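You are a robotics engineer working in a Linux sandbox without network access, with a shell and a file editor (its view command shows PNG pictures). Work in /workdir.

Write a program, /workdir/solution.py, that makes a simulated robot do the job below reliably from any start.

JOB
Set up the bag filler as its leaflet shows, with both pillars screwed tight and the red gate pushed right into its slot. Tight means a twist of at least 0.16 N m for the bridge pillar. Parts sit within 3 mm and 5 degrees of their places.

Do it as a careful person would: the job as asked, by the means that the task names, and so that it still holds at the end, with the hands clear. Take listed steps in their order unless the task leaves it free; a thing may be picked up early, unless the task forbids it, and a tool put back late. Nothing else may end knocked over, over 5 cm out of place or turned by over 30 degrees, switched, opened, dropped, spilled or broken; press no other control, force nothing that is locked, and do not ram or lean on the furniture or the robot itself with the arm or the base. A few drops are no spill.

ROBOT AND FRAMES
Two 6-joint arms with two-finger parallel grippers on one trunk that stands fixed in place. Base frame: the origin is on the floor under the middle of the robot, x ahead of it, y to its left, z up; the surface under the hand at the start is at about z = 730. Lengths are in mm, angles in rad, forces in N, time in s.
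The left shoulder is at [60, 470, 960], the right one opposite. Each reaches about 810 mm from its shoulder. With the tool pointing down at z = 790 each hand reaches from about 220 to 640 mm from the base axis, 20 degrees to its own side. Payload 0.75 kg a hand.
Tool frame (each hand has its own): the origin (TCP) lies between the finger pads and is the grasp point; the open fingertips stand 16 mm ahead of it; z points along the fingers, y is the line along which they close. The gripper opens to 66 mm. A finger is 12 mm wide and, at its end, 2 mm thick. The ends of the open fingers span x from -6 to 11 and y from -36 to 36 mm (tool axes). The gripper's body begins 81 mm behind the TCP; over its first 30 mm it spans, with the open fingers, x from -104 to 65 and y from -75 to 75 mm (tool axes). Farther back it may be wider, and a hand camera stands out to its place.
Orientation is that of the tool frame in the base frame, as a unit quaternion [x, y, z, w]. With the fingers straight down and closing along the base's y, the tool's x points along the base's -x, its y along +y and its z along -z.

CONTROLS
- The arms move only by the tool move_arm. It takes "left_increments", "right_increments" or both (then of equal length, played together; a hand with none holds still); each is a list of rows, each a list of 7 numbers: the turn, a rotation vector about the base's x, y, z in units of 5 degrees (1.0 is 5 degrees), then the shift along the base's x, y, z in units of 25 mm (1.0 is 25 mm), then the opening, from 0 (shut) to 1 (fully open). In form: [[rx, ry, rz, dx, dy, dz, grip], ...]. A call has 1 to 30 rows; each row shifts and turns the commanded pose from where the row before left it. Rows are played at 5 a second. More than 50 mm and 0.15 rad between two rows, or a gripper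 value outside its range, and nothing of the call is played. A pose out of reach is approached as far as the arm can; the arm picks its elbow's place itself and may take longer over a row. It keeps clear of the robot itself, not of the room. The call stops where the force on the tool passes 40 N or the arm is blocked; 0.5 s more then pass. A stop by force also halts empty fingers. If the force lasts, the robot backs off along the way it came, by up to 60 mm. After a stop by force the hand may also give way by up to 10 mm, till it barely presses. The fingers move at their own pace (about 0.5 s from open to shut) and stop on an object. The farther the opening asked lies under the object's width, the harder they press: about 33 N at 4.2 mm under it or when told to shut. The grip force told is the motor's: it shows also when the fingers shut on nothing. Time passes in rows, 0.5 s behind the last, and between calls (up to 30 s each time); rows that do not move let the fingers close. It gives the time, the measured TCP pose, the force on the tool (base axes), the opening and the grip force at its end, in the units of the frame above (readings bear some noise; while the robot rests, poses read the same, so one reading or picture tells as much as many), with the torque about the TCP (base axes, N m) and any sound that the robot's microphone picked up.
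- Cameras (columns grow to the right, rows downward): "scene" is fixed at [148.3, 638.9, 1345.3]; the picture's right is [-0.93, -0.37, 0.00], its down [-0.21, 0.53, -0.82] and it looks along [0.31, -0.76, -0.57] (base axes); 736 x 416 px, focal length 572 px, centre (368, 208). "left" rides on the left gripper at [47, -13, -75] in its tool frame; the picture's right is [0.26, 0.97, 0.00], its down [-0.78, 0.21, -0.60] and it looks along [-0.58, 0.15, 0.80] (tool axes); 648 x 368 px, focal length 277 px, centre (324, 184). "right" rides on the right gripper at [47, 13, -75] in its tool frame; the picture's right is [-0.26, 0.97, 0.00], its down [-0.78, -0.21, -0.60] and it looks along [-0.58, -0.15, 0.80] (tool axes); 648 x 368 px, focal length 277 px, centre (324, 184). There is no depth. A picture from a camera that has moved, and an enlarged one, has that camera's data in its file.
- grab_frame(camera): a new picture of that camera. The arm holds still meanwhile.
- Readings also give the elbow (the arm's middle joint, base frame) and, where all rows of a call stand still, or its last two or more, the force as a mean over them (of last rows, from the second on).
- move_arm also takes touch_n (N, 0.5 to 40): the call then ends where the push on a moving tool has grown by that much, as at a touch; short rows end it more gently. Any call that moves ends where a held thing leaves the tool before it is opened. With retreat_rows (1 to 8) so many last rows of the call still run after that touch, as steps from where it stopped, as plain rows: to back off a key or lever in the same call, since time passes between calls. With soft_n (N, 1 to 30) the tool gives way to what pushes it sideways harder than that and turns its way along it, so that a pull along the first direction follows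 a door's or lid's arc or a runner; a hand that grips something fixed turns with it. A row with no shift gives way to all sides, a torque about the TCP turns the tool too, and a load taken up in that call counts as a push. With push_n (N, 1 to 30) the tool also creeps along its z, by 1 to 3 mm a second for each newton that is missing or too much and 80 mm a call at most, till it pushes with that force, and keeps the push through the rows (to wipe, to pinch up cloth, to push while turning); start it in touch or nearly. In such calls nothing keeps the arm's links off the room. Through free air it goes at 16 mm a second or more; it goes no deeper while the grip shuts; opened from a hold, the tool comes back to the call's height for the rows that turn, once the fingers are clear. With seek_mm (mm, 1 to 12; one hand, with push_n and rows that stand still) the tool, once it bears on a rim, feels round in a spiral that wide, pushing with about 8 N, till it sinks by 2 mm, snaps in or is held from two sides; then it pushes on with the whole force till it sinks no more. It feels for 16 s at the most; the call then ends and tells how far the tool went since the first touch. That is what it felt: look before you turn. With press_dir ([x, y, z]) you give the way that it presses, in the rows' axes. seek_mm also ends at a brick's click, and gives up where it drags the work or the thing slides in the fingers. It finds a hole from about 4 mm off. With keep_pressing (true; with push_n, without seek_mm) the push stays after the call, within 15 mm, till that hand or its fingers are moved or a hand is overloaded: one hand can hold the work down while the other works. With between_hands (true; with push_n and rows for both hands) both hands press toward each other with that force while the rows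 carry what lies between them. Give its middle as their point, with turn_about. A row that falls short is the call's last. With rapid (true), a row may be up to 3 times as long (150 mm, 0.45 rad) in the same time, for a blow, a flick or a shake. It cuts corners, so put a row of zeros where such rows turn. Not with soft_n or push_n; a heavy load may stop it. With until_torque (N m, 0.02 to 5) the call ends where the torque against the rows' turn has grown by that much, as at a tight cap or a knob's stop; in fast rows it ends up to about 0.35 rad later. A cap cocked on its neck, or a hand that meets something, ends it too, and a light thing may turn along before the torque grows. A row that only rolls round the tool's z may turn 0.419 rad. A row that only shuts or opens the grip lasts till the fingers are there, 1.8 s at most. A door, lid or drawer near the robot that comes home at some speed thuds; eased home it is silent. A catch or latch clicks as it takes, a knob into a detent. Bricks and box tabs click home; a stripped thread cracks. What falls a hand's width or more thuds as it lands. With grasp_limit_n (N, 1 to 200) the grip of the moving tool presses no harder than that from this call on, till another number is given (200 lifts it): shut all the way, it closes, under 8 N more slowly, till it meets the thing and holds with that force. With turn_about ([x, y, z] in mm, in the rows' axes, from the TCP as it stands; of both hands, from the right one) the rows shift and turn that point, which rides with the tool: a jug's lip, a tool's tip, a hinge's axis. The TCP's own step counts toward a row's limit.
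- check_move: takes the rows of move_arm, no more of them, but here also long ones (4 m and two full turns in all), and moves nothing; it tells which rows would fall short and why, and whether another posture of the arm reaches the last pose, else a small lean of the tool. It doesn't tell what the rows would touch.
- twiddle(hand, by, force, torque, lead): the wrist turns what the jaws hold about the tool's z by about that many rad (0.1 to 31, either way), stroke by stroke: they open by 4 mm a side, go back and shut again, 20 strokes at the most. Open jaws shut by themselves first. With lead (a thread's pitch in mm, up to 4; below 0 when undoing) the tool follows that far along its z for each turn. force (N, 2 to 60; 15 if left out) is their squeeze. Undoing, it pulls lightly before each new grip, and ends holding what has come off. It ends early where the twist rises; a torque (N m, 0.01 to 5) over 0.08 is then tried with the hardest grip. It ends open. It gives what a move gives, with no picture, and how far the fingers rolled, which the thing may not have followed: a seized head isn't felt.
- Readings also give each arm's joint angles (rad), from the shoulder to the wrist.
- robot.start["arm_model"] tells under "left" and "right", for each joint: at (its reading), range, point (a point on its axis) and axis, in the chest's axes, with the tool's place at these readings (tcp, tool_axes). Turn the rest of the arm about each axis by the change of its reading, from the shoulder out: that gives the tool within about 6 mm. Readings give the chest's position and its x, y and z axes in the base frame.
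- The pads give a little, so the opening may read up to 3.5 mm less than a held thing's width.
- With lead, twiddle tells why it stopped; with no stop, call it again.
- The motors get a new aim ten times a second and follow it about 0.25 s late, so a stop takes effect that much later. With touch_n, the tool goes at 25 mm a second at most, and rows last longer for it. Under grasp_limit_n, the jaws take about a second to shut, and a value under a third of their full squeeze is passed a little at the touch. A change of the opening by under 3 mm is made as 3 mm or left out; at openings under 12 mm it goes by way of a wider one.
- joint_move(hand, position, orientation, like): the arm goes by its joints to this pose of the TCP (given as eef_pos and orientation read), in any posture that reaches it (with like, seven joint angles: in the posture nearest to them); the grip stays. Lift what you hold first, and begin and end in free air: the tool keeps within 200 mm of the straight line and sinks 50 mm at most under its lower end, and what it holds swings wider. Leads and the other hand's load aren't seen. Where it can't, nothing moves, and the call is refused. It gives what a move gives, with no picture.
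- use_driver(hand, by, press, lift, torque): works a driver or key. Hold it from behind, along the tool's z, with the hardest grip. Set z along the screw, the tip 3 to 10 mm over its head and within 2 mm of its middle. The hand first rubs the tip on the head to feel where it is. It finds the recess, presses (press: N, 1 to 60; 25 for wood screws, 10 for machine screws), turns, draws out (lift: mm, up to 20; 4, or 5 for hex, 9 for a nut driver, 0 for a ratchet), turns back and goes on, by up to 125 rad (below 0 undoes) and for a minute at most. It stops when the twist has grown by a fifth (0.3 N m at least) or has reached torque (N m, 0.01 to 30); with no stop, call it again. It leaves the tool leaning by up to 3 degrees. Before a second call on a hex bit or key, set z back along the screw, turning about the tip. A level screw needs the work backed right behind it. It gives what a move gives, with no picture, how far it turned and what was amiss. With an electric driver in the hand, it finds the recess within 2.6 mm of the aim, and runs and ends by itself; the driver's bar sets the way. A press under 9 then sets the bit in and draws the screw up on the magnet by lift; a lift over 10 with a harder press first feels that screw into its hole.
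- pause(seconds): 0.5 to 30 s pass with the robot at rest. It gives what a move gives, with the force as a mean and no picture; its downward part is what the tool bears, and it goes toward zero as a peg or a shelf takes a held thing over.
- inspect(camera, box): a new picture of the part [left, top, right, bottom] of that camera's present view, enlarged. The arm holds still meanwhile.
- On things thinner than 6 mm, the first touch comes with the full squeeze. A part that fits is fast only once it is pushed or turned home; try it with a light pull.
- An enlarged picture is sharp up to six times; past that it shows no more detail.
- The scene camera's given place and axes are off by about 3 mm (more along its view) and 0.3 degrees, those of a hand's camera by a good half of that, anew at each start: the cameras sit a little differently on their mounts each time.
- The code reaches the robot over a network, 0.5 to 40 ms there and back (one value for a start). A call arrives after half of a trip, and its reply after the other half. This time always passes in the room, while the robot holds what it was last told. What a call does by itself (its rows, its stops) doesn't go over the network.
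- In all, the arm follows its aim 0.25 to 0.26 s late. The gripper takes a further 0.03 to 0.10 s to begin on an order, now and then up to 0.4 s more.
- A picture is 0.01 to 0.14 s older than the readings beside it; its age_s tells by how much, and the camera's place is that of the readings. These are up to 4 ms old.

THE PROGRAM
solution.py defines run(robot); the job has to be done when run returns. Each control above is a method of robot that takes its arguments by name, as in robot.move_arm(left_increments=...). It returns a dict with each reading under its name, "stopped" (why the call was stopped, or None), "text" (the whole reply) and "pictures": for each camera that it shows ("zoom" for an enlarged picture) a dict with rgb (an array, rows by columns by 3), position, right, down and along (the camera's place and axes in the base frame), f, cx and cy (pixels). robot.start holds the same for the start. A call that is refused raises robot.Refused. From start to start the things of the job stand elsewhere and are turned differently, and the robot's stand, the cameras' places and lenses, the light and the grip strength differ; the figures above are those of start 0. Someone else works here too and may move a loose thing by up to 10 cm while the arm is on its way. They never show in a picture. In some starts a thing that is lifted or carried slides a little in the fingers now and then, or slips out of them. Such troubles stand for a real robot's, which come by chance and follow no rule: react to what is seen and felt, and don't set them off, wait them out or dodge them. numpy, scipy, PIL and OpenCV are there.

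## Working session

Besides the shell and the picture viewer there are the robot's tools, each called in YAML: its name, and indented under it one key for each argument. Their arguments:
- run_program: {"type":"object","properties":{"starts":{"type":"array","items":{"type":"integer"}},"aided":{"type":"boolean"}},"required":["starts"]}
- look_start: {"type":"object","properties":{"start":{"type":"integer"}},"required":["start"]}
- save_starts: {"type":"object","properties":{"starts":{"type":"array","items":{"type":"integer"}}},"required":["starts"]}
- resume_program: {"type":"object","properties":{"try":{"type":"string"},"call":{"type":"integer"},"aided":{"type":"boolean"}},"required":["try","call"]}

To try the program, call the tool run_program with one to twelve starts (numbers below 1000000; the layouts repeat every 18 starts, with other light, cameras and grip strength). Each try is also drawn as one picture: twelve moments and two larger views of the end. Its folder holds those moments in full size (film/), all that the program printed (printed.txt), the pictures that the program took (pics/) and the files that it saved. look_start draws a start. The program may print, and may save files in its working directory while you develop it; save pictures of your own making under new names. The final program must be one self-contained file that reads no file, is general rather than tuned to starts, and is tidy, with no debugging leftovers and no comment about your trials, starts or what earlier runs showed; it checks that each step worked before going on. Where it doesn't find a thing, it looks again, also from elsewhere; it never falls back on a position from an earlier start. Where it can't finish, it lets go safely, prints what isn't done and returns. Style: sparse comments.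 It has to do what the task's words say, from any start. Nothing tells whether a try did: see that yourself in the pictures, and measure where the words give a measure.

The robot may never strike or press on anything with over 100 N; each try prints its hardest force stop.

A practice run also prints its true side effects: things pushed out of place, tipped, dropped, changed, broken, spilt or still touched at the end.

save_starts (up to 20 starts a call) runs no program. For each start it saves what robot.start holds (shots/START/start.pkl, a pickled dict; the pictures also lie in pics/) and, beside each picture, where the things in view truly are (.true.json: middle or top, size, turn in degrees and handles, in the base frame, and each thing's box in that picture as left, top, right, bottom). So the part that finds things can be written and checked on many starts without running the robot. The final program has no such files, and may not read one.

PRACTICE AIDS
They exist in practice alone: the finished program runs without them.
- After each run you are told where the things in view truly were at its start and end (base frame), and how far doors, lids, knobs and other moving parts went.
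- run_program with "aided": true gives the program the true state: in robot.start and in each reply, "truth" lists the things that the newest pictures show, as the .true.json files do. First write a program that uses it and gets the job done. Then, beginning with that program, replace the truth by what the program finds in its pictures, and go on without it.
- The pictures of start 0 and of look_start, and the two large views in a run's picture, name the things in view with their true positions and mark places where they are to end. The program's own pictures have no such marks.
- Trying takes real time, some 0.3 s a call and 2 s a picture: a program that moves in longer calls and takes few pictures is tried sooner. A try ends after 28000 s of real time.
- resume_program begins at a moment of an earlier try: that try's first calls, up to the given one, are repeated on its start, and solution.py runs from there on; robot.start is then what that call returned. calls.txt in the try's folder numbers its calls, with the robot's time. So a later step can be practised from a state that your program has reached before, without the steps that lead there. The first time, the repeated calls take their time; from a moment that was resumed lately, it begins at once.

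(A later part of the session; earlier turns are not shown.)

```bash
cd /workdir; sed -n 292,328p job.py; cat arm.py
```

```text
    def grasp(self, part, stages):
        self.stages = stages
        _, arm, grip, tool, part.T, _ = stages[0]
        self.travel(arm, self.vantage(arm, part.T @ tool))
        self.notice_moves(self.watch(arm, part, 6))
        arm.set_grip(grip.opening)
        self.travel(arm, raised(part.T @ tool, LIFT))
        self.watch(arm, part, 3)
        arm.settle(raised(part.T @ tool, LIFT), PAD, 2, .02, 8)
        self.check(arm, arm.go(part.T @ tool, 8))
        self.watch(arm, part, 1)
        arm.settle(part.T @ tool, PAD, .8, tall=2)
        arm.set_grip(0, grasp_limit_n=200)
        if not max(grip.width - 5, EMPTY) < arm.width < grip.width + 4:
            raise Trouble("the fingers missed the %s" % part.name)
        # The fingers centre the part and turn it square.
        off = gap(inv(arm.pose) @ part.T @ tool @ pose(PAD), pose(PAD)) * [1, 0, 1, 0, 1, 0]
        arm.held, arm.hold, arm.gripped = part, nudge(pose(PAD), off) @ inv(tool @ pose(PAD)), arm.width

    def lift(self, arm):
        """Lifts what has been grasped, and puts it back if it slides in the fingers."""
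        part, origin, hold = arm.held, arm.held.T, arm.hold
        self.check(arm, arm.go(raised(arm.pose, LIFT - 8), 6))
        self.look(arm)
        if np.linalg.norm(apply(inv(arm.hold), PAD) - apply(inv(hold), PAD)) > 8:
            risen = part.T[2, 3] - origin[2, 3]
            if risen > 12:
                self.set_down(arm, origin)
            else:
                self.check(arm, arm.go(raised(arm.pose, -risen), 4))
                self.release(arm)
                part.T = origin
            raise Trouble("the %s slid in the fingers" % part.name)

    def lower(self, arm, at, end, free_till, point, step=2.5):
        """Goes down along at(height) toward end till the hand is held back, steering a point while it is free."""
from vis import *
from scipy.linalg import block_diag

DOWN = np.diag([-1.0, 1.0, -1.0])
FULL_OPEN, EMPTY, REACH = 66.0, .9, 592.0
RIPPLE = np.repeat([.25, .0012], 3)


def aim(azimuth, tilt, roll=0.0):
    """Fingers leaning out from straight down toward an azimuth; the camera rides on the low side."""
    return rot(EZ * azimuth) @ rot(-EY * tilt) @ DOWN @ rot(EZ * roll)


def between(A, B, mm=20.0, rad=.1, about=(0, 0, 0)):
    """Poses from A (left out) to B, along which the given point of the tool goes straight."""
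    A, B = A @ pose(about), B @ pose(about)
    d = gap(B, A)
    n = int(max(np.linalg.norm(d[:3]) / mm, np.linalg.norm(d[3:]) / rad)) + 1
    return [nudge(A, d * (k + 1) / n) @ pose(-np.asarray(about, float)) for k in range(n)]


class Trouble(Exception):
    pass


class Arm:
    """One arm, steered by the pose its hand truly has, which its own camera teaches it."""

    def __init__(self, robot, side):
        self.robot, self.side = robot, side
        self.sign = 1 if side == "left" else -1
        start, model = robot.start, robot.start["arm_model"][side]
        points = np.array(model["point"])
        self.shoulder = points[1] + start["chest position"]
        self.upper, self.fore = np.linalg.norm(points[3] - points[1]), np.linalg.norm(points[5] - points[3])
        self.hand = np.linalg.norm(model["tcp"] - points[5])
        self.crook = np.arcsin(np.hypot(*(points[3] - points[1])[:2]) / self.upper) * np.sign(
            (points[3] - points[1])[:2] @ (points[5] - points[1])[:2]) - model["at"][1]
        self.mirror = np.array([-self.sign, 1, 1, -self.sign, 1, -self.sign])
        self.limits = np.array(model["range"])[[0, 1, 3, 4, 5, 6]]
        self.read(start)
        self.lens = Picture(start["pictures"][side])
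        self.mount = inv(self.told) @ self.lens.told
        self.calibrated = False
        self.bias, self.way, self.going, self.calls = np.zeros(6), np.zeros(6), np.zeros(6), 0
        self.order = self.forward(self.q + self.friction(self.q)[0])
        self.grip = self.width / FULL_OPEN
        self.sights, self.trend, self.ripples, self.epoch = [], None, None, 0
        self.offset = np.zeros(6)
        self.held = self.hold = self.gripped = None

    def chain(self, q):
        R0 = rot(EZ * q[0])
        R1 = R0 @ rot(EY * (q[1] + q[2]))
        R2 = R1 @ rot(EZ * q[3])
        R = R2 @ rot(EY * q[4]) @ rot(EZ * q[5])
        elbow = self.shoulder + R0 @ rot(EY * (q[1] + self.crook))[:, 2] * self.upper
        wrist = elbow + R1[:, 2] * self.fore
        axes = np.array([EZ, R0[:, 1], R0[:, 1], R1[:, 2], R2[:, 1], R[:, 2]])
        return pose(wrist + R[:, 2] * self.hand, R), axes, np.array([self.shoulder] * 2 + [elbow] + [wrist] * 3)

    def forward(self, q):
        return self.chain(q)[0]

    def jacobian(self, q):
        T, axes, points = self.chain(q)
        return np.vstack([np.cross(axes, T[:3, 3] - points).T, axes.T])

    def joints(self, T, reach=605.0):
        """Joint angles with the elbow up and the wrist bent down, or None."""
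        w = T[:3, 3] - T[:3, 2] * self.hand - self.shoulder
        d = np.linalg.norm(w)
        if not 200 < d < reach:
            return None
        d = min(d, self.upper + self.fore - .05)
        lift = np.arctan2(np.hypot(*w[:2]), w[2]) - np.arccos((self.upper ** 2 + d * d - self.fore ** 2) / (2 * self.upper * d))
        bend = np.pi - np.arccos((self.upper ** 2 + self.fore ** 2 - d * d) / (2 * self.upper * self.fore))
        waist = np.arctan2(w[1], w[0])
        M = (rot(EZ * waist) @ rot(EY * (lift + bend))).T @ T[:3, :3]
        return np.array([waist, lift - self.crook, bend + self.crook,
                         np.arctan2(M[1, 2], M[0, 2]), np.arccos(np.clip(M[2, 2], -1, 1)), np.arctan2(M[2, 1], -M[2, 0])])

    def friction(self, q):
        """By how much each joint hangs behind its order, and the dead band around that."""
        out = self.upper * np.sin(q[1] + self.crook) + self.fore * np.sin(q[1] + q[2])
        return np.array([0, -.041 * out, -7, 0, 0, 0]) / 1e3, np.array([1.8, .029 * out, 6.5, 2.8, 2.8, 2.5]) / 1e3

    def read(self, reply):
        self.told = pose(reply[self.side + "_eef_pos"], Rotation.from_quat(reply[self.side + "_orientation"]).as_matrix())
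        q = self.joints(self.told)
        self.q = np.array(reply[self.side + "_joint angles"])[[0, 1, 3, 4, 5, 6]] * self.mirror if q is None else q
        self.width, self.squeeze = reply[self.side + "_grip_width"], reply[self.side + "_gripper_force"]
        self.force, self.moment = np.array(reply[self.side + "_force"]), np.array(reply[self.side + "_moment"])

    def traits(self, q):
        T, J = self.forward(q), self.jacobian(q)
        own = np.kron(np.eye(2), T[:3, :3])
        swivel = np.r_[np.cross(EZ, T[:3, 3] - EX * 450), EZ]
        return np.c_[J * .02, own * [1, 1, 1, .03, .03, .03], np.diag([6, 6, 3, .003, .003, .003]), swivel * .015,
                     (J * J[2] / 500)[:, 1:5] * .01]

    def nearness(self, q, epoch):
        qs, epochs = (np.array([s[k] for s in self.sights]) for k in ("q", "epoch"))
        return np.exp(-(((qs - q) / [.3, .3, .4, .6, .6, 1]) ** 2).sum(1) / 2) * (1 + 2 * (epochs == epoch))

    def learn(self, true, information):
        """Takes in the pose that the hand was seen to have."""
        noise = np.linalg.inv(information + np.diag([1e-3] * 3 + [10.0] * 3)) + np.diag([.12] * 3 + [.0006] * 3) ** 2
        sight = dict(q=self.q, epoch=self.epoch, traits=self.traits(self.q), error=gap(true, self.told), noise=noise)
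        self.sights = self.sights[:4] + self.sights[4:][-55:] + [sight]
        F = np.vstack([s["traits"] for s in self.sights])
        K = F @ F.T + np.kron([self.nearness(s["q"], s["epoch"]) for s in self.sights], np.diag(RIPPLE ** 2))
        weights = np.linalg.solve(K + block_diag(*(s["noise"] for s in self.sights)), np.concatenate([s["error"] for s in self.sights]))
        self.trend, self.ripples = F.T @ weights, weights.reshape(-1, 6) * RIPPLE ** 2
        self.offset = np.mean([s["error"] for s in self.sights], axis=0)

    def error(self, q):
        """How far the hand truly is from where these joint angles put it."""
        return self.traits(q) @ self.trend + self.nearness(q, self.epoch) @ self.ripples if self.sights else np.zeros(6)

    @property
    def pose(self):
        return nudge(self.told, self.error(self.q))

    @property
    def slipped(self):
        return self.held is not None and self.width < max(self.gripped - 3, EMPTY)

    def joints_for(self, T):
        q = self.joints(T, 604) if self.joints(T, 604) is not None else self.q
        for _ in range(2):
            q = self.joints(nudge(T, -self.error(q)), 604)
            if q is None:
                raise Trouble("a pose is out of the %s arm's reach" % self.side)
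        return q

    def play(self, orders, grips=None, **options):
        """Sends the arm through these ordered poses."""
        grips = [self.grip] * len(orders) if grips is None else grips
        rows, last = [], self.order
        for T, grip in zip(orders, grips):
            for step in between(last, T, 48, .145):
                d = gap(step, last)
                rows.append((step, [*(d[3:] / np.radians(5)), *(d[:3] / 25), grip]))
                last = step
        for k in range(0, len(rows), 30):
            part = rows[k:k + 30]
            reply = self.robot.move_arm(**{self.side + "_increments": [[float(v) for v in r[1]] for r in part]}, **options)
            self.read(reply)
            self.calls, self.going = self.calls + 1, np.zeros(6)
            self.order, self.grip = part[-1][0], part[-1][1][6]
            if reply["stopped"]:
                self.order, self.way = self.told, np.zeros(6)
                break
        return reply

    def order_for(self, q, way):
        hang, band = self.friction(q)
        return self.forward(q + hang + self.bias + way * band)

    def trace(self, qs, start=None):
        """Orders that lead each joint along its angles, with the dead band taken up ahead of it."""
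        last = self.q if start is None else start
        orders = []
        for q in qs:
            way = np.clip(self.way + (q - last) / .001, -1, 1)
            if not orders and np.abs(way - self.way)[1:3].max() > .7:
                orders.append(self.order_for(last, way * .8))
            orders.append(self.order_for(q, way))
            self.way, last = way, q
        return orders

    def follow(self, path, free=True, **options):
        return self.run([self.joints_for(T) for T in path], free, **options)

    def run(self, qs, free=True, **options):
        before = self.q
        reply = self.play(self.trace(qs), **options)
        if free and not reply["stopped"]:
            moved = (np.abs(self.q - before) > .003) & (np.abs(self.way) > .9)
            self.bias += np.where(moved, .5 * np.clip(qs[-1] - self.q, -.02, .02), 0)
        return reply

    def miss(self, T, point):
        return gap(T @ pose(point), self.pose @ pose(point))

    def jacobian_at(self, point):
        J = self.jacobian(self.q)
        J[:3] += np.cross(J[3:].T, self.told[:3, :3] @ point).T
        return J

    def trim(self, miss, point):
        """A joint step that takes up a small miss of a point of the tool and leaves the sticky elbow alone."""
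        scale = np.array([1, 1, 1, 50, 50, 70])
        A = self.jacobian_at(point) * scale[:, None]
        return np.linalg.solve(A.T @ A + np.diag([350, 400, 1e5, 40, 40, 20]) ** 2, A.T @ (miss * scale))

    def step(self, dq, learn=True):
        """Orders the joints on by dq, and takes up the dead band of those that are not yet under way."""
        hang, band = self.friction(self.q)
        before, ordered = self.q, self.joints(self.order, 700)
        way = np.sign(dq) * (np.abs(dq) > [.0008, .002, .002, .0008, .0008, .0008])
        slack = np.clip((self.q + hang + self.bias + way * band * .8 - ordered) * way, 0, 2 * band) * (way != self.going)
        reply = self.play([self.forward(ordered + dq + way * slack)])
        if not reply["stopped"]:
            self.way = np.where(way, way, self.way)
            self.going = np.sign(self.q - before) * (np.abs(self.q - before) > .001)
            moved = learn & ((self.q - before) * way > .003)
            self.bias += np.where(moved, .3 * (self.joints(self.order, 700) - self.q - hang - self.bias - way * band), 0)
        return reply

    def lead(self, A, B, frame, point, steer, may_turn=False):
        """A step from A to B, outward, that takes up the given shares of the miss in a frame's x, y, z, roll and yaw.
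        The shoulder and the elbow jerk when they turn round, so they keep their way."""
        axes, free = np.kron(np.eye(2), frame[:3, :3].T)[[0, 1, 2, 3, 5]], [0, 1, 3, 4, 5]
        dq, miss = self.joints_for(B) - self.joints_for(A), axes @ self.miss(A, point)
        dq[free] += np.linalg.solve(axes @ self.jacobian_at(point)[:, free], miss * steer)
        dq[1] = dq[1] if may_turn and miss[2] > 1.5 else max(dq[1], 0)
        dq[2] = dq[2] if may_turn else min(dq[2], 0)
        return self.step(dq, learn=False)

    def settle(self, T, point, mm=.6, rad=.014, tall=3.0, tries=9):
        """Small corrections till a point of the tool is over its place; gives the miss."""
        for k in range(tries + 1):
            miss = self.miss(T, point)
            rough = abs(miss[2]) > tall or np.linalg.norm(miss[3:]) > rad or np.hypot(*miss[:2]) > 3
            if k == tries or not (rough or np.hypot(*miss[:2]) > mm):
                return miss
            self.step(.8 * (self.joints_for(T) - self.q if rough else self.trim(miss * [1, 1, 0, 1, 1, 1], point)))

    def relax(self):
        """Takes the strain out of the joints without moving them."""
        self.way = np.zeros(6)
        self.play([self.order_for(self.q, self.way)])

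    def go(self, T, mm=20.0, rad=.1):
        return self.follow(between(self.pose, T, mm, rad))

    def set_grip(self, width, **options):
        self.epoch += 1
        return self.play([self.order], [float(np.clip(width / FULL_OPEN, 0, 1))], **options)

    def sync(self):
        """Makes the robot's ordered pose known again. In free air only."""
        quat = Rotation.from_matrix(self.order[:3, :3]).as_quat()
        like = np.insert(self.q * self.mirror, 2, 0)
        self.read(self.robot.joint_move(hand=self.side, position=self.order[:3, 3].tolist(), orientation=quat.tolist(), like=like.tolist()))
        self.bias, self.calls = np.zeros(6), 0

    def picture(self, box=None):
        data = (self.robot.grab_frame(camera=self.side)["pictures"][self.side] if box is None
                else self.robot.inspect(camera=self.side, box=box)["pictures"]["zoom"])
        pic = Picture(data)
        if not self.calibrated:
            mount = fit_mount(pic, self.mount, self.width)
            if mount is not None:
                self.mount, self.calibrated = mount, True
        mask_fingers(pic, self.mount, self.width)
        return pic
```

```bash
cd /workdir; cat vis.py
```

```text
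import cv2
import numpy as np
from scipy.spatial.transform import Rotation

EX, EY, EZ = np.eye(3)


def unit(v):
    return v / (np.linalg.norm(v, axis=-1, keepdims=True) + 1e-12)


def rot(v):
    return cv2.Rodrigues(np.asarray(v, float))[0]


def rotvec(R):
    return Rotation.from_matrix(R).as_rotvec()


def pose(p=(0, 0, 0), R=None):
    T = np.eye(4)
    T[:3, 3] = p
    if R is not None:
        T[:3, :3] = R
    return T


def flat(x, y, z, yaw=0.0):
    return pose((x, y, z), rot(EZ * yaw))


def inv(T):
    return np.linalg.inv(T)


def apply(T, P):
    return np.asarray(P) @ T[:3, :3].T + T[:3, 3]


def nudge(T, d):
    """T shifted by d[:3] and turned by d[3:] about its own origin, in the outer axes."""
    return pose(T[:3, 3] + d[:3], rot(d[3:]) @ T[:3, :3])


def gap(A, B):
    """The nudge that takes B to A."""
    return np.r_[A[:3, 3] - B[:3, 3], rotvec(A[:3, :3] @ B[:3, :3].T)]


def yaw_of(T):
    return np.arctan2(T[1, 0], T[0, 0])


BLUE, RED, YELLOW, WOOD, GREY, METAL, WHITE = range(7)
# Each colour is told from its surroundings by one mix of red, green and blue.
MIX = np.array([[-1, 0, 1], [1, -1, 0], [.5, .5, -1], [1, 0, -1], [-1, 0, 1], [.6, .6, .6], [.6, .6, .6]], float)


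class Box:
    def __init__(self, colour, lo, hi, round_by=0.0, lower_edges=True):
        self.colour, self.round, self.lower_edges = colour, round_by, lower_edges
        self.lo, self.hi = np.array(lo, float), np.array(hi, float)

    def edges(self, eye, step):
        lo, hi = self.lo + self.round, self.hi - self.round
        out = []
        for a in range(3):
            b, c = (a + 1) % 3, (a + 2) % 3
            n = int(np.clip((hi[a] - lo[a]) / step, 2, 60))
            along = lo[a] + (hi[a] - lo[a]) * (np.arange(n) + .7) / (n + .4)
            for sb in (-1, 1):
                for sc in (-1, 1):
                    if not self.lower_edges and ((b == 2 and sb < 0) or (c == 2 and sc < 0)):
                        continue
                    P = np.zeros((n, 3))
                    P[:, a], P[:, b], P[:, c] = along, (hi if sb > 0 else lo)[b], (hi if sc > 0 else lo)[c]
                    facing = int(sb * (eye[b] - P[0, b]) > self.round) + int(sc * (eye[c] - P[0, c]) > self.round)
                    if facing == 0 or (facing == 2 and self.round > .6):
                        continue
                    T = np.tile(np.eye(3)[a], (n, 1))
                    corner = sb * np.eye(3)[b] + sc * np.eye(3)[c]
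                    N = unit(np.cross(T[0], P[0] - eye))
                    N = N * np.sign(N @ corner + 1e-9)
                    P += self.round * (N if facing == 1 else corner * .7)
                    out.append((P, T, np.tile(N, (n, 1)), np.full(n, facing == 1)))
        return out

    def hides(self, P, eye, shrink):
        d = eye - P
        d = np.where(np.abs(d) < 1e-9, 1e-9, d)
        shrink = shrink + (self.round * .45 if shrink > 0 else 0)
        t1, t2 = (self.lo + shrink - P) / d, (self.hi - shrink - P) / d
        return np.maximum(np.minimum(t1, t2).max(1), 0) < np.minimum(np.maximum(t1, t2).min(1), 1)

    def distance(self, P):
        d = np.maximum(self.lo - P, P - self.hi)
        return np.linalg.norm(np.maximum(d, 0), axis=1) + np.minimum(d.max(1), 0)


class Lathe:
    """A turned solid: (radius, height) pairs from the bottom up, and further circles on its top."""

    def __init__(self, colour, profile, at=(0, 0), circles=(), smooth=(), solid=True):
        self.colour, self.profile, self.circles = colour, np.array(profile, float).reshape(-1, 2), circles
        self.at, self.smooth, self.solid = np.array([at[0], at[1], 0.0]), smooth, solid

    def edges(self, eye, step):
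        eye = eye - self.at
        out = []

        def ring(r, z):
            n = int(np.clip(2 * np.pi * r / step, 12, 90))
            a = np.arange(n) * 2 * np.pi / n
            U = np.c_[np.cos(a), np.sin(a), 0 * a]
            return U, U * r + EZ * z, np.cross(EZ, U)

        for r, z in self.circles:
            U, P, T = ring(r, z)
            out.append((P + self.at, T, U, np.zeros(len(P), bool)))
        if not len(self.profile):
            return out
        d = np.diff(self.profile, axis=0)
        normals = np.vstack([[0, -1], unit(np.c_[d[:, 1], -d[:, 0]]), [0, 1]])
        for i, (r, z) in enumerate(self.profile):
            U, P, T = ring(r, z)
            n0, n1 = (U * n[0] + EZ * n[1] for n in normals[i:i + 2])
            facing = sum((((eye - P) * n).sum(1) > 0).astype(int) for n in (n0, n1))
            keep = facing == 1 if i in self.smooth else facing > 0
            out.append((P[keep] + self.at, T[keep], (n0 + n1)[keep], facing[keep] == 1))
        for (r0, z0), (r1, z1), (nr, nz) in zip(self.profile, self.profile[1:], normals[1:]):
            c = (r0 * nr - (eye[2] - z0) * nz) / (nr * np.hypot(*eye[:2]) + 1e-9) if nr > .2 else 2
            n = int(np.hypot(r1 - r0, z1 - z0) / step + .5)
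            if abs(c) < .98 and n:
                for a in np.arctan2(eye[1], eye[0]) + np.array([-1, 1]) * np.arccos(c):
                    u = np.array([np.cos(a), np.sin(a), 0])
                    A, B = u * r0 + EZ * z0, u * r1 + EZ * z1
                    P = A + np.outer((np.arange(n) + .5) / n, B - A)
                    out.append((P + self.at, np.tile(unit(B - A), (n, 1)), np.tile(u * nr + EZ * nz, (n, 1)), np.ones(n, bool)))
        return out

    def hides(self, P, eye, shrink):
        hit = np.zeros(len(P), bool)
        if not self.solid:
            return hit
        P, d = P - self.at, eye - P
        dz = np.where(np.abs(d[:, 2]) < 1e-9, 1e-9, d[:, 2])
        for (r0, z0), (r1, z1) in zip(self.profile, self.profile[1:]):
            if z1 - z0 < 1:
                continue
            k = (r1 - r0) / (z1 - z0)
            ta, tb = (z0 + shrink - P[:, 2]) / dz, (z1 - shrink - P[:, 2]) / dz
            lo, hi = np.maximum(np.minimum(ta, tb), 0), np.minimum(np.maximum(ta, tb), 1)
            r, dr = r0 - shrink + k * (P[:, 2] - z0), k * dz
            a = (d[:, :2] ** 2).sum(1) - dr ** 2
            b = (P[:, :2] * d[:, :2]).sum(1) - r * dr
            c = (P[:, :2] ** 2).sum(1) - r ** 2
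            for t in (lo, hi, np.clip(-b / np.where(np.abs(a) < 1e-9, 1e-9, a), lo, hi)):
                hit |= (lo < hi) & (a * t * t + 2 * b * t + c < 0)
        return hit

    def distance(self, P):
        if not len(self.profile):
            return np.full(len(P), 1e3)
        r, z = np.hypot(*(P - self.at)[:, :2].T), P[:, 2]
        best = np.full(len(P), 1e3)
        for (r0, z0), (r1, z1) in zip(self.profile, self.profile[1:]):
            if z1 > z0:
                side = (r - np.interp(z, (z0, z1), (r0, r1))) * (z1 - z0) / np.hypot(r1 - r0, z1 - z0)
                d = np.c_[side, np.maximum(z0 - z, z - z1)]
                best = np.minimum(best, np.linalg.norm(np.maximum(d, 0), axis=1) + np.minimum(d.max(1), 0))
        return best


class Thing:
    def __init__(self, name, shape, T=None):
        self.name, self.shape, self.T, self.last = name, shape, T, None
        self.round = isinstance(shape[0], Lathe)

    def distance(self, P):
        P = apply(inv(self.T), P)
        return np.min([solid.distance(P) for solid in self.shape], axis=0)


class Picture:
    def __init__(self, data):
        self.rgb = np.asarray(data["rgb"]).astype(np.float32)
        self.f, self.centre = float(data["f"]), np.array([data["cx"], data["cy"]], float) - .5
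        axes = np.array([data["right"], data["down"], data["along"]], float).T
        self.told = pose(data["position"], Rotation.from_matrix(axes).as_matrix())
        self.size = np.array(self.rgb.shape[1::-1])
        self.soft = cv2.GaussianBlur(self.rgb, (0, 0), .7)
        self.blocked = np.zeros(self.rgb.shape[:2], np.uint8)

    def project(self, C):
        return C[..., :2] / np.maximum(C[..., 2:], 1e-3) * self.f + self.centre

    def sample(self, image, uv):
        uv = uv.astype(np.float32)
        return cv2.remap(image, uv[..., 0], uv[..., 1], cv2.INTER_LINEAR, borderMode=cv2.BORDER_REPLICATE)


def outline(pic, cam, thing, others, spacing=5.0):
    """Points on those edges of a thing that the picture should show."""
    rel = inv(cam) @ thing.T
    eye = inv(rel)[:3, 3]
    parts = []
    for k, solid in enumerate(thing.shape):
        if solid.colour is None:
            continue
        middle = (solid.lo + solid.hi) / 2 if isinstance(solid, Box) else solid.at + EZ * 20
        step = max(spacing * np.linalg.norm(eye - middle) / pic.f, .6)
        parts += [(*e, np.full(len(e[0]), solid.colour), np.full(len(e[0]), k)) for e in solid.edges(eye, step)]
    P, T, N, rim, colour, index = (np.concatenate(x) for x in zip(*parts))
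    C = apply(rel, P)
    uv = pic.project(C)
    keep = (C[:, 2] > 15) & (uv > 3).all(1) & (uv < pic.size - 4).all(1)
    keep[keep] = pic.blocked[uv[keep, 1].astype(int), uv[keep, 0].astype(int)] == 0
    for other in [thing] + [o for o in others if o is not thing and o.T is not None]:
        to = inv(other.T) @ thing.T
        for solid in other.shape:
            if keep.any():
                keep[keep] = ~solid.hides(apply(to, P[keep]), apply(to, eye), .3)
    P, T, N, rim, colour, index, C, uv = (x[keep] for x in (P, T, N, rim, colour, index, C, uv))
    t = unit(pic.project(C + .1 * T @ rel[:3, :3].T) - uv)
    n = np.c_[t[:, 1], -t[:, 0]]
    n *= np.where(((pic.project(C + .1 * N @ rel[:3, :3].T) - uv) * n).sum(1) < 0, -1, 1)[:, None]
    return dict(P=P, uv=uv, n=n, rim=rim, colour=colour, index=index)


def edge_strength(pic, E, offsets):
    """How much of an edge lies at each offset along each point's normal."""
    n = E["n"][:, None]
    t = n[..., ::-1] * [1, -1]
    at = E["uv"][:, None] + n * offsets[None, :, None]
    slope = sum(pic.sample(pic.soft, at + t * k - n * .75) - pic.sample(pic.soft, at + t * k + n * .75) for k in (-1.3, 0, 1.3)) / 3
    own = (slope * MIX[E["colour"]][:, None]).sum(2)
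    any_edge = np.linalg.norm(slope, axis=2) * .6
    coloured = (E["colour"] < METAL)[:, None]
    return np.where(coloured & E["rim"][:, None], np.maximum(own, 0), any_edge)


def find_edges(pic, E, reach):
    """The offset of the likeliest edge from each point, and a weight for it."""
    if not len(E["uv"]):
        return np.zeros(0), np.zeros(0)
    step = .5 if reach < 7 else 1.0
    offsets = np.arange(-reach, reach + .01, step)
    S = edge_strength(pic, E, offsets)
    peak = np.zeros(S.shape, bool)
    peak[:, 1:-1] = (S[:, 1:-1] >= S[:, :-2]) & (S[:, 1:-1] > S[:, 2:])
    score = np.where(peak, S / (S + 12), 0) * np.exp(-(offsets / reach) ** 2)
    k = np.clip(score.argmax(1), 1, len(offsets) - 2)
    i = np.arange(len(k))
    a, b, c = S[i, k - 1], S[i, k], S[i, k + 1]
    shift = offsets[k] + step * np.clip(.5 * (a - c) / np.minimum(a - 2 * b + c, -1e-6), -.5, .5)
    return shift, np.where(peak[i, k] & (b > 2.5), b * b / (b * b + 50), 0)


def pixel_slopes(pic, cam, W, n, about):
    """How far world points move along their normals in the picture per nudge about a point."""
    C = apply(inv(cam), W)
    g = np.c_[n, -(n * C[:, :2]).sum(1) / C[:, 2]] * (pic.f / C[:, 2:]) @ cam[:3, :3].T
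    return np.c_[g, np.cross(W - about, g)]


BOARD_TOP, BASE_TOP, STUD_TOP, STUD_Y = 739.0, 16.0, 28.0, 68.0
SHAPES = dict(
    board=[Box(GREY, (-159.5, -269.5, -1), (159.5, 269.5, 0)), Box(WOOD, (80, 135, 0), (120, 235, 16)),
           Box(WOOD, (60, -220, 0), (120, -160, 20)),
           Box(WOOD, (-100, 40, 0), (-50, 50, 18), 1), Box(WOOD, (-100, -50, 0), (-50, -40, 18), 1),
           Box(WOOD, (-79, 203, 0), (-71, 253, 12), 1), Box(WOOD, (-34, 203, 0), (-26, 253, 12), 1)],
    base=[Box(BLUE, (-49.8, -94.8, 2.2), (49.8, 94.8, 16.2), 3), Lathe(BLUE, [(31, 16), (31, 23)], circles=[(27.6, 23)])]
    + [Lathe(METAL, [(4, 16), (4, 27), (3.1, 28)], at=(0, y), smooth=(1, 2)) for y in (-STUD_Y, STUD_Y)],
    pillar=[Lathe(METAL, [(12, 0), (12, 47), (12.1, 48), (12.1, 82)], smooth=(2,)),
            Lathe(METAL, [(6, 82), (6, 95.8), (4.5, 99)], smooth=(1,))],
    cup=[Lathe(METAL, [(25.5, 0), (25.4, 38)], circles=[(23.4, 38)])],
    bridge=[Box(BLUE, (-15, -83, 16), (15, 83, 31)), Box(BLUE, (-23, -23, 16.2), (23, 23, 38)),
            Box(BLUE, (-33, -23, 16.2), (-22, 23, 20.7)), Lathe(BLUE, [], circles=[(15.5, 38)])]
    + [Lathe(BLUE, [], at=(0, y), circles=[(6.3, 31)]) for y in (-STUD_Y, STUD_Y)] + [Lathe(None, [(15, 0), (15, 16)])],
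    gate=[Box(RED, (-29.5, -17, 0), (36.4, 17, 3)), Box(RED, (-37.4, -12, 0), (-29.4, 12, 24), 2.1)],
    hopper=[Lathe(WHITE, [(18, 12), (18, 20), (42, 52), (42, 70)], circles=[(39.1, 70)], smooth=(1, 2)),
            Lathe(None, [(15, 0), (15, 12)])],
    cover=[Lathe(YELLOW, [(43, 7), (43, 10)]), Lathe(YELLOW, [(10.8, 10), (11.7, 23), (11.5, 27), (9.9, 30)], smooth=(1, 2)),
           Lathe(None, [(38, 0), (38, 7)])])

# One finger as two convex pieces, in tool axes, with y counted outward from its pad.
FINGER = [np.array([(x, y, z) for x, z, ys in piece for y in ys], float) for piece in (
    [(10.5, 14, (0, 2.5)), (-1.5, 14, (0, 2.5)), (22, -44, (3.5, 20)), (-28, -44, (3.5, 20))],
    [(21, -42, (4, 21)), (29, -49, (4, 23)), (30, -56, (4, 25)), (27, -63, (4, 26)), (22, -66, (4, 27)),
     (-28, -44, (4, 21)), (-33, -62, (4, 26))])]


def mask_fingers(pic, mount, width):
    for side in (-1, 1):
        for piece in FINGER:
            P = (piece + EY * width / 2) * [1, side, 1]
            hull = cv2.convexHull(pic.project(apply(inv(mount), P)).clip(-2e4, 2e4).astype(np.int32))
            cv2.fillConvexPoly(pic.blocked, hull, 1)
    grow = int(pic.f / 277 * 7) * 2 + 1
    pic.blocked = cv2.dilate(pic.blocked, np.ones((grow, grow), np.uint8))


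def solve_robust(J, shift, weight, prior, pull, scale):
    x = np.zeros(J.shape[1])
    for _ in range(4):
        w = weight / (1 + ((shift - J @ x) / scale) ** 2) ** 2
        H = J.T @ (J * w[:, None])
        x = np.linalg.solve(H + prior, J.T @ (w * shift) + prior @ pull)
    return x, H


def slide_to_fit(pic, cam, things, others, reach):
    """Turns the camera so that the coloured outlines fall on the picture's edges."""
    Es = [outline(pic, cam, t, others, 9) for t in things]
    E = {k: np.concatenate([e[k] for e in Es]) for k in Es[0]}
    E = {k: v[E["rim"] & (E["colour"] < METAL)] for k, v in E.items()}
    if len(E["uv"]) < 15:
        return cam
    span = int(reach * 1.5) + 12
    S = edge_strength(pic, E, np.arange(-span, span + 1.0))
    S = cv2.GaussianBlur((S / (S + 15)).astype(np.float32), (9, 1), 1.5)
    grid = np.arange(-reach, reach + 1, 2.0)
    moves = np.array([(u, v, a) for u in grid for v in grid for a in np.linspace(-1, 1, 9) * reach / 600])
    arm = E["uv"] - pic.centre
    ray = np.c_[arm / pic.f, np.ones(len(arm))]
    J = pixel_slopes(pic, np.eye(4), ray, E["n"], np.zeros(3))[:, 3:]
    turns = np.c_[-moves[:, 1] / pic.f, moves[:, 0] / pic.f, moves[:, 2]]
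    k = np.clip(np.rint(J @ turns.T).astype(int) + span, 0, 2 * span)
    score = S[np.arange(len(S))[:, None], k].mean(0) * (1 - .1 * (moves[:, :2] ** 2).sum(1) / reach ** 2)
    return cam @ pose(R=rot(-turns[score.argmax()]))


def fit_camera(pics, cam, things, others, reaches, sigma, guess=None):
    """The camera's pose from things of known place, with the share of their edges that was found."""
    prior = np.diag(1 / np.repeat(sigma, 3) ** 2)
    guess = cam if guess is None else guess
    H, share, count = np.zeros((6, 6)), 0.0, 0
    for reach in reaches:
        rows = []
        for pic in pics:
            for thing in things:
                E = outline(pic, cam, thing, others)
                rows.append((-pixel_slopes(pic, cam, apply(thing.T, E["P"]), E["n"], cam[:3, 3]), *find_edges(pic, E, reach)))
        J, shift, weight = (np.concatenate(x) for x in zip(*rows))
        if len(shift) < 10:
            break
        x, H = solve_robust(J, shift, weight * .3, prior, gap(guess, cam), reach / 3)
        cam = nudge(cam, x)
        good = (np.abs(shift - J @ x) < 1.2) & (weight > .2)
        share, count = good.mean(), good.sum()
    return cam, H, share, count


SCATTER = np.random.default_rng(0).normal(size=(6000, 6))


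def shift_group(group, about, d):
    centre = apply(group[0].T, about)
    for thing in group:
        thing.T = nudge(pose(centre), d) @ pose(-centre) @ thing.T


def outlines(views, group, others, about, spacing):
    for pic, cam in views:
        for thing in group:
            E = outline(pic, cam, thing, others, spacing)
            if len(E["uv"]):
                yield pic, E, pixel_slopes(pic, cam, apply(thing.T, E["P"]), E["n"], apply(group[0].T, about))


def hunt(views, group, others, spread, about, span=45):
    """Tries many nudges at once and keeps the one that puts most of the outline on edges."""
    rows = [(J, edge_strength(pic, E, np.arange(-span, span + .1, .5))) for pic, E, J in outlines(views, group, others, about, 5)]
    if not rows:
        return
    J, S = (np.concatenate(x)[::sum(len(r[0]) for r in rows) // 300 + 1] for x in zip(*rows))
    S = np.pad(S * S / (S * S + 100), ((0, 0), (1, 1))).astype(np.float32)
    moves = np.vstack([np.zeros(6), SCATTER * spread])
    for blur, shrink in ((4, .3), (2, .1), (1, 0)):
        k = np.clip(np.rint(2 * (J @ moves.T + span) + 1).astype(int), 0, S.shape[1] - 1)
        score = np.take_along_axis(cv2.GaussianBlur(S, (17, 1), blur), k, 1).mean(0)
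        best = moves[np.argsort(score * (.004 * ((moves / spread) ** 2).sum(1) - 1))[:25]]
        moves = np.vstack([best, (best[:, None] + SCATTER[:150] * spread * shrink).reshape(-1, 6)])
    shift_group(group, about, best[0])


def fit_thing(views, thing, others, spread, about=(0, 0, 0), riders=()):
    """Moves a thing, with its riders, onto its edges in (picture, camera pose) views; gives the share and count found."""
    spread, group, guess = np.array(spread, float), [thing, *riders], thing.T @ pose(about)
    hunt(views, group, others, spread, about)
    if spread.max() > 3:
        hunt(views, group, others, spread / 3, about)
    for reach in (4, 2.5, 2):
        rows = [(J, *find_edges(pic, E, reach)) for pic, E, J in outlines(views, group, others, about, 4)]
        if sum(len(r[0]) for r in rows) < 6:
            return 0.0, 0
        J, shift, weight = (np.concatenate(x) for x in zip(*rows))
        x, _ = solve_robust(J, shift, weight * .3, np.diag(spread ** -2), gap(guess, thing.T @ pose(about)), reach / 3)
        shift_group(group, about, x)
    good = (np.abs(shift - J @ x) < 1.2) & (weight > .2)
    return good.mean(), good.sum()


# The lines of a finger's silhouette, in the same terms, with the number of points to take on each.
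FINGER_LINES = [((-13.8, 3.53, -20.3), (-1, -.04, 15.08), 14), ((-1, -.04, 15.08), (8.7, .09, 15.33), 4),
                ((9.04, 3.07, 13.35), (15.5, 16.5, -18.24), 12)]


def fit_mount(pic, mount, width):
    """Where the camera truly sits on the hand, from the dark outline of the fingers."""
    ends = [(np.array(a), np.array(b), (k + 1) / (n + 1)) for a, b, n in FINGER_LINES for k in range(n)]
    P = np.array([(a + (b - a) * t + EY * width / 2) * [1, side, 1] for side in (-1, 1) for a, b, t in ends])
    T = np.array([(b - a) * [1, side, 1] for side in (-1, 1) for a, b, t in ends])
    sides = np.repeat([-1, 1], len(ends))[:, None]
    grey, told = pic.soft.mean(2), mount
    prior = np.diag(1 / np.repeat([1.7, .003], 3) ** 2)
    for reach in (14, 9, 5, 3, 2):
        uv = pic.project(apply(inv(mount), P))
        n = unit(pic.project(apply(inv(mount), P + T * .01)) - uv)[:, ::-1] * [1, -1] * sides
        offsets = np.arange(-reach, reach + .01, .25)
        out, near, inner = (pic.sample(grey, uv[:, None] + n[:, None] * (offsets + k)[:, None]) for k in (.75, -.75, -2.5))
        S = (out - near) * (inner < 120)
        x, _ = solve_robust(-pixel_slopes(pic, mount, P, n, mount[:3, 3]), offsets[S.argmax(1)], (S.max(1) > 10) * 2.0,
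                            prior, gap(told, mount), reach / 3)
        mount = nudge(mount, x)
    return mount if np.mean((np.abs(offsets[S.argmax(1)]) < 1) & (S.max(1) > 10)) > .6 else None


TINTS = {BLUE: (-1, 0, 1), RED: (1, -1, 0), YELLOW: (0, 1, -1)}
# The height within each thing at which its footprint is the easiest to spot from above.
LEVELS = dict(base=12, pillar=81, cup=37, bridge=25, gate=1.5, hopper=69, cover=8.5)


def likely_places(views, thing, floor, others, count, step=2.0):
    """Matches a thing's footprint against the pictures, warped to a view from above."""
    level, colour = LEVELS[thing.name], thing.shape[0].colour
    X, Y = np.meshgrid(np.arange(140, 720, step), np.arange(-540, 440, step))
    W = np.dstack([X, Y, np.full(X.shape, floor + level)])

    def streaks(image):
        g = np.dstack([cv2.Sobel(image, cv2.CV_32F, *d) / 8 for d in ((1, 0), (0, 1))]) @ np.array([1, 1j])
        return g * g / (np.abs(g) ** 2 + 9)

    total, cover = np.zeros(X.shape, complex), np.full(X.shape, .3)
    for pic, cam in views:
        C = apply(inv(cam), W)
        uv = pic.project(C)
        seen = (C[..., 2] > 20) & (uv > 3).all(2) & (uv < pic.size - 4).all(2) & (pic.sample(pic.blocked, uv) == 0)
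        rgb = pic.sample(pic.soft, uv)
        total += seen * (np.clip(rgb @ TINTS[colour] / (rgb.mean(2) + 20), 0, 1) if colour in TINTS else streaks(rgb.mean(2)))
        cover += seen
    taken = np.zeros(X.shape, bool)
    for other in others:
        if other.T is not None and other.name in LEVELS and other is not thing:
            at = np.dstack([X, Y, np.full(X.shape, other.T[2, 3] + LEVELS[other.name])])
            taken |= other.distance(at.reshape(-1, 3)).reshape(X.shape) < 4
    image = total / cover * ~taken
    span = np.arange(-120, 121, step) if not thing.round else np.arange(-60, 61, step)
    patch = np.dstack([*np.meshgrid(span, span), np.full((len(span),) * 2, level)])
    yaws = [0.0] if thing.round else np.radians(np.arange(-90, 90, 7.5))
    scores = []
    for yaw in yaws:
        d = Thing("", thing.shape, flat(0, 0, 0, yaw)).distance(patch.reshape(-1, 3)).reshape(patch.shape[:2])
        if colour in TINTS:
            inside, around = d <= 0, (d > 4) & (d < 14)
            kernel = inside / inside.sum() - .7 * around / around.sum()
        else:
            kernel = np.conj(streaks(cv2.GaussianBlur((d <= 0) * np.float32(20), (0, 0), .7)))
        scores.append(cv2.filter2D(image.real, -1, kernel.real + 0.0, borderType=cv2.BORDER_CONSTANT)
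                      - cv2.filter2D(image.imag, -1, kernel.imag + 0.0, borderType=cv2.BORDER_CONSTANT))
    best, turn = np.where(taken, -1, np.max(scores, axis=0)), np.argmax(scores, axis=0)
    places = []
    for _ in range(count):
        k = np.unravel_index(best.argmax(), best.shape)
        places += [flat(X[k], Y[k], floor, yaws[turn[k]] + half) for half in ([0] if thing.round else [0, np.pi])]
        best[np.hypot(X - X[k], Y - Y[k]) < 25] = -1
    return places
```

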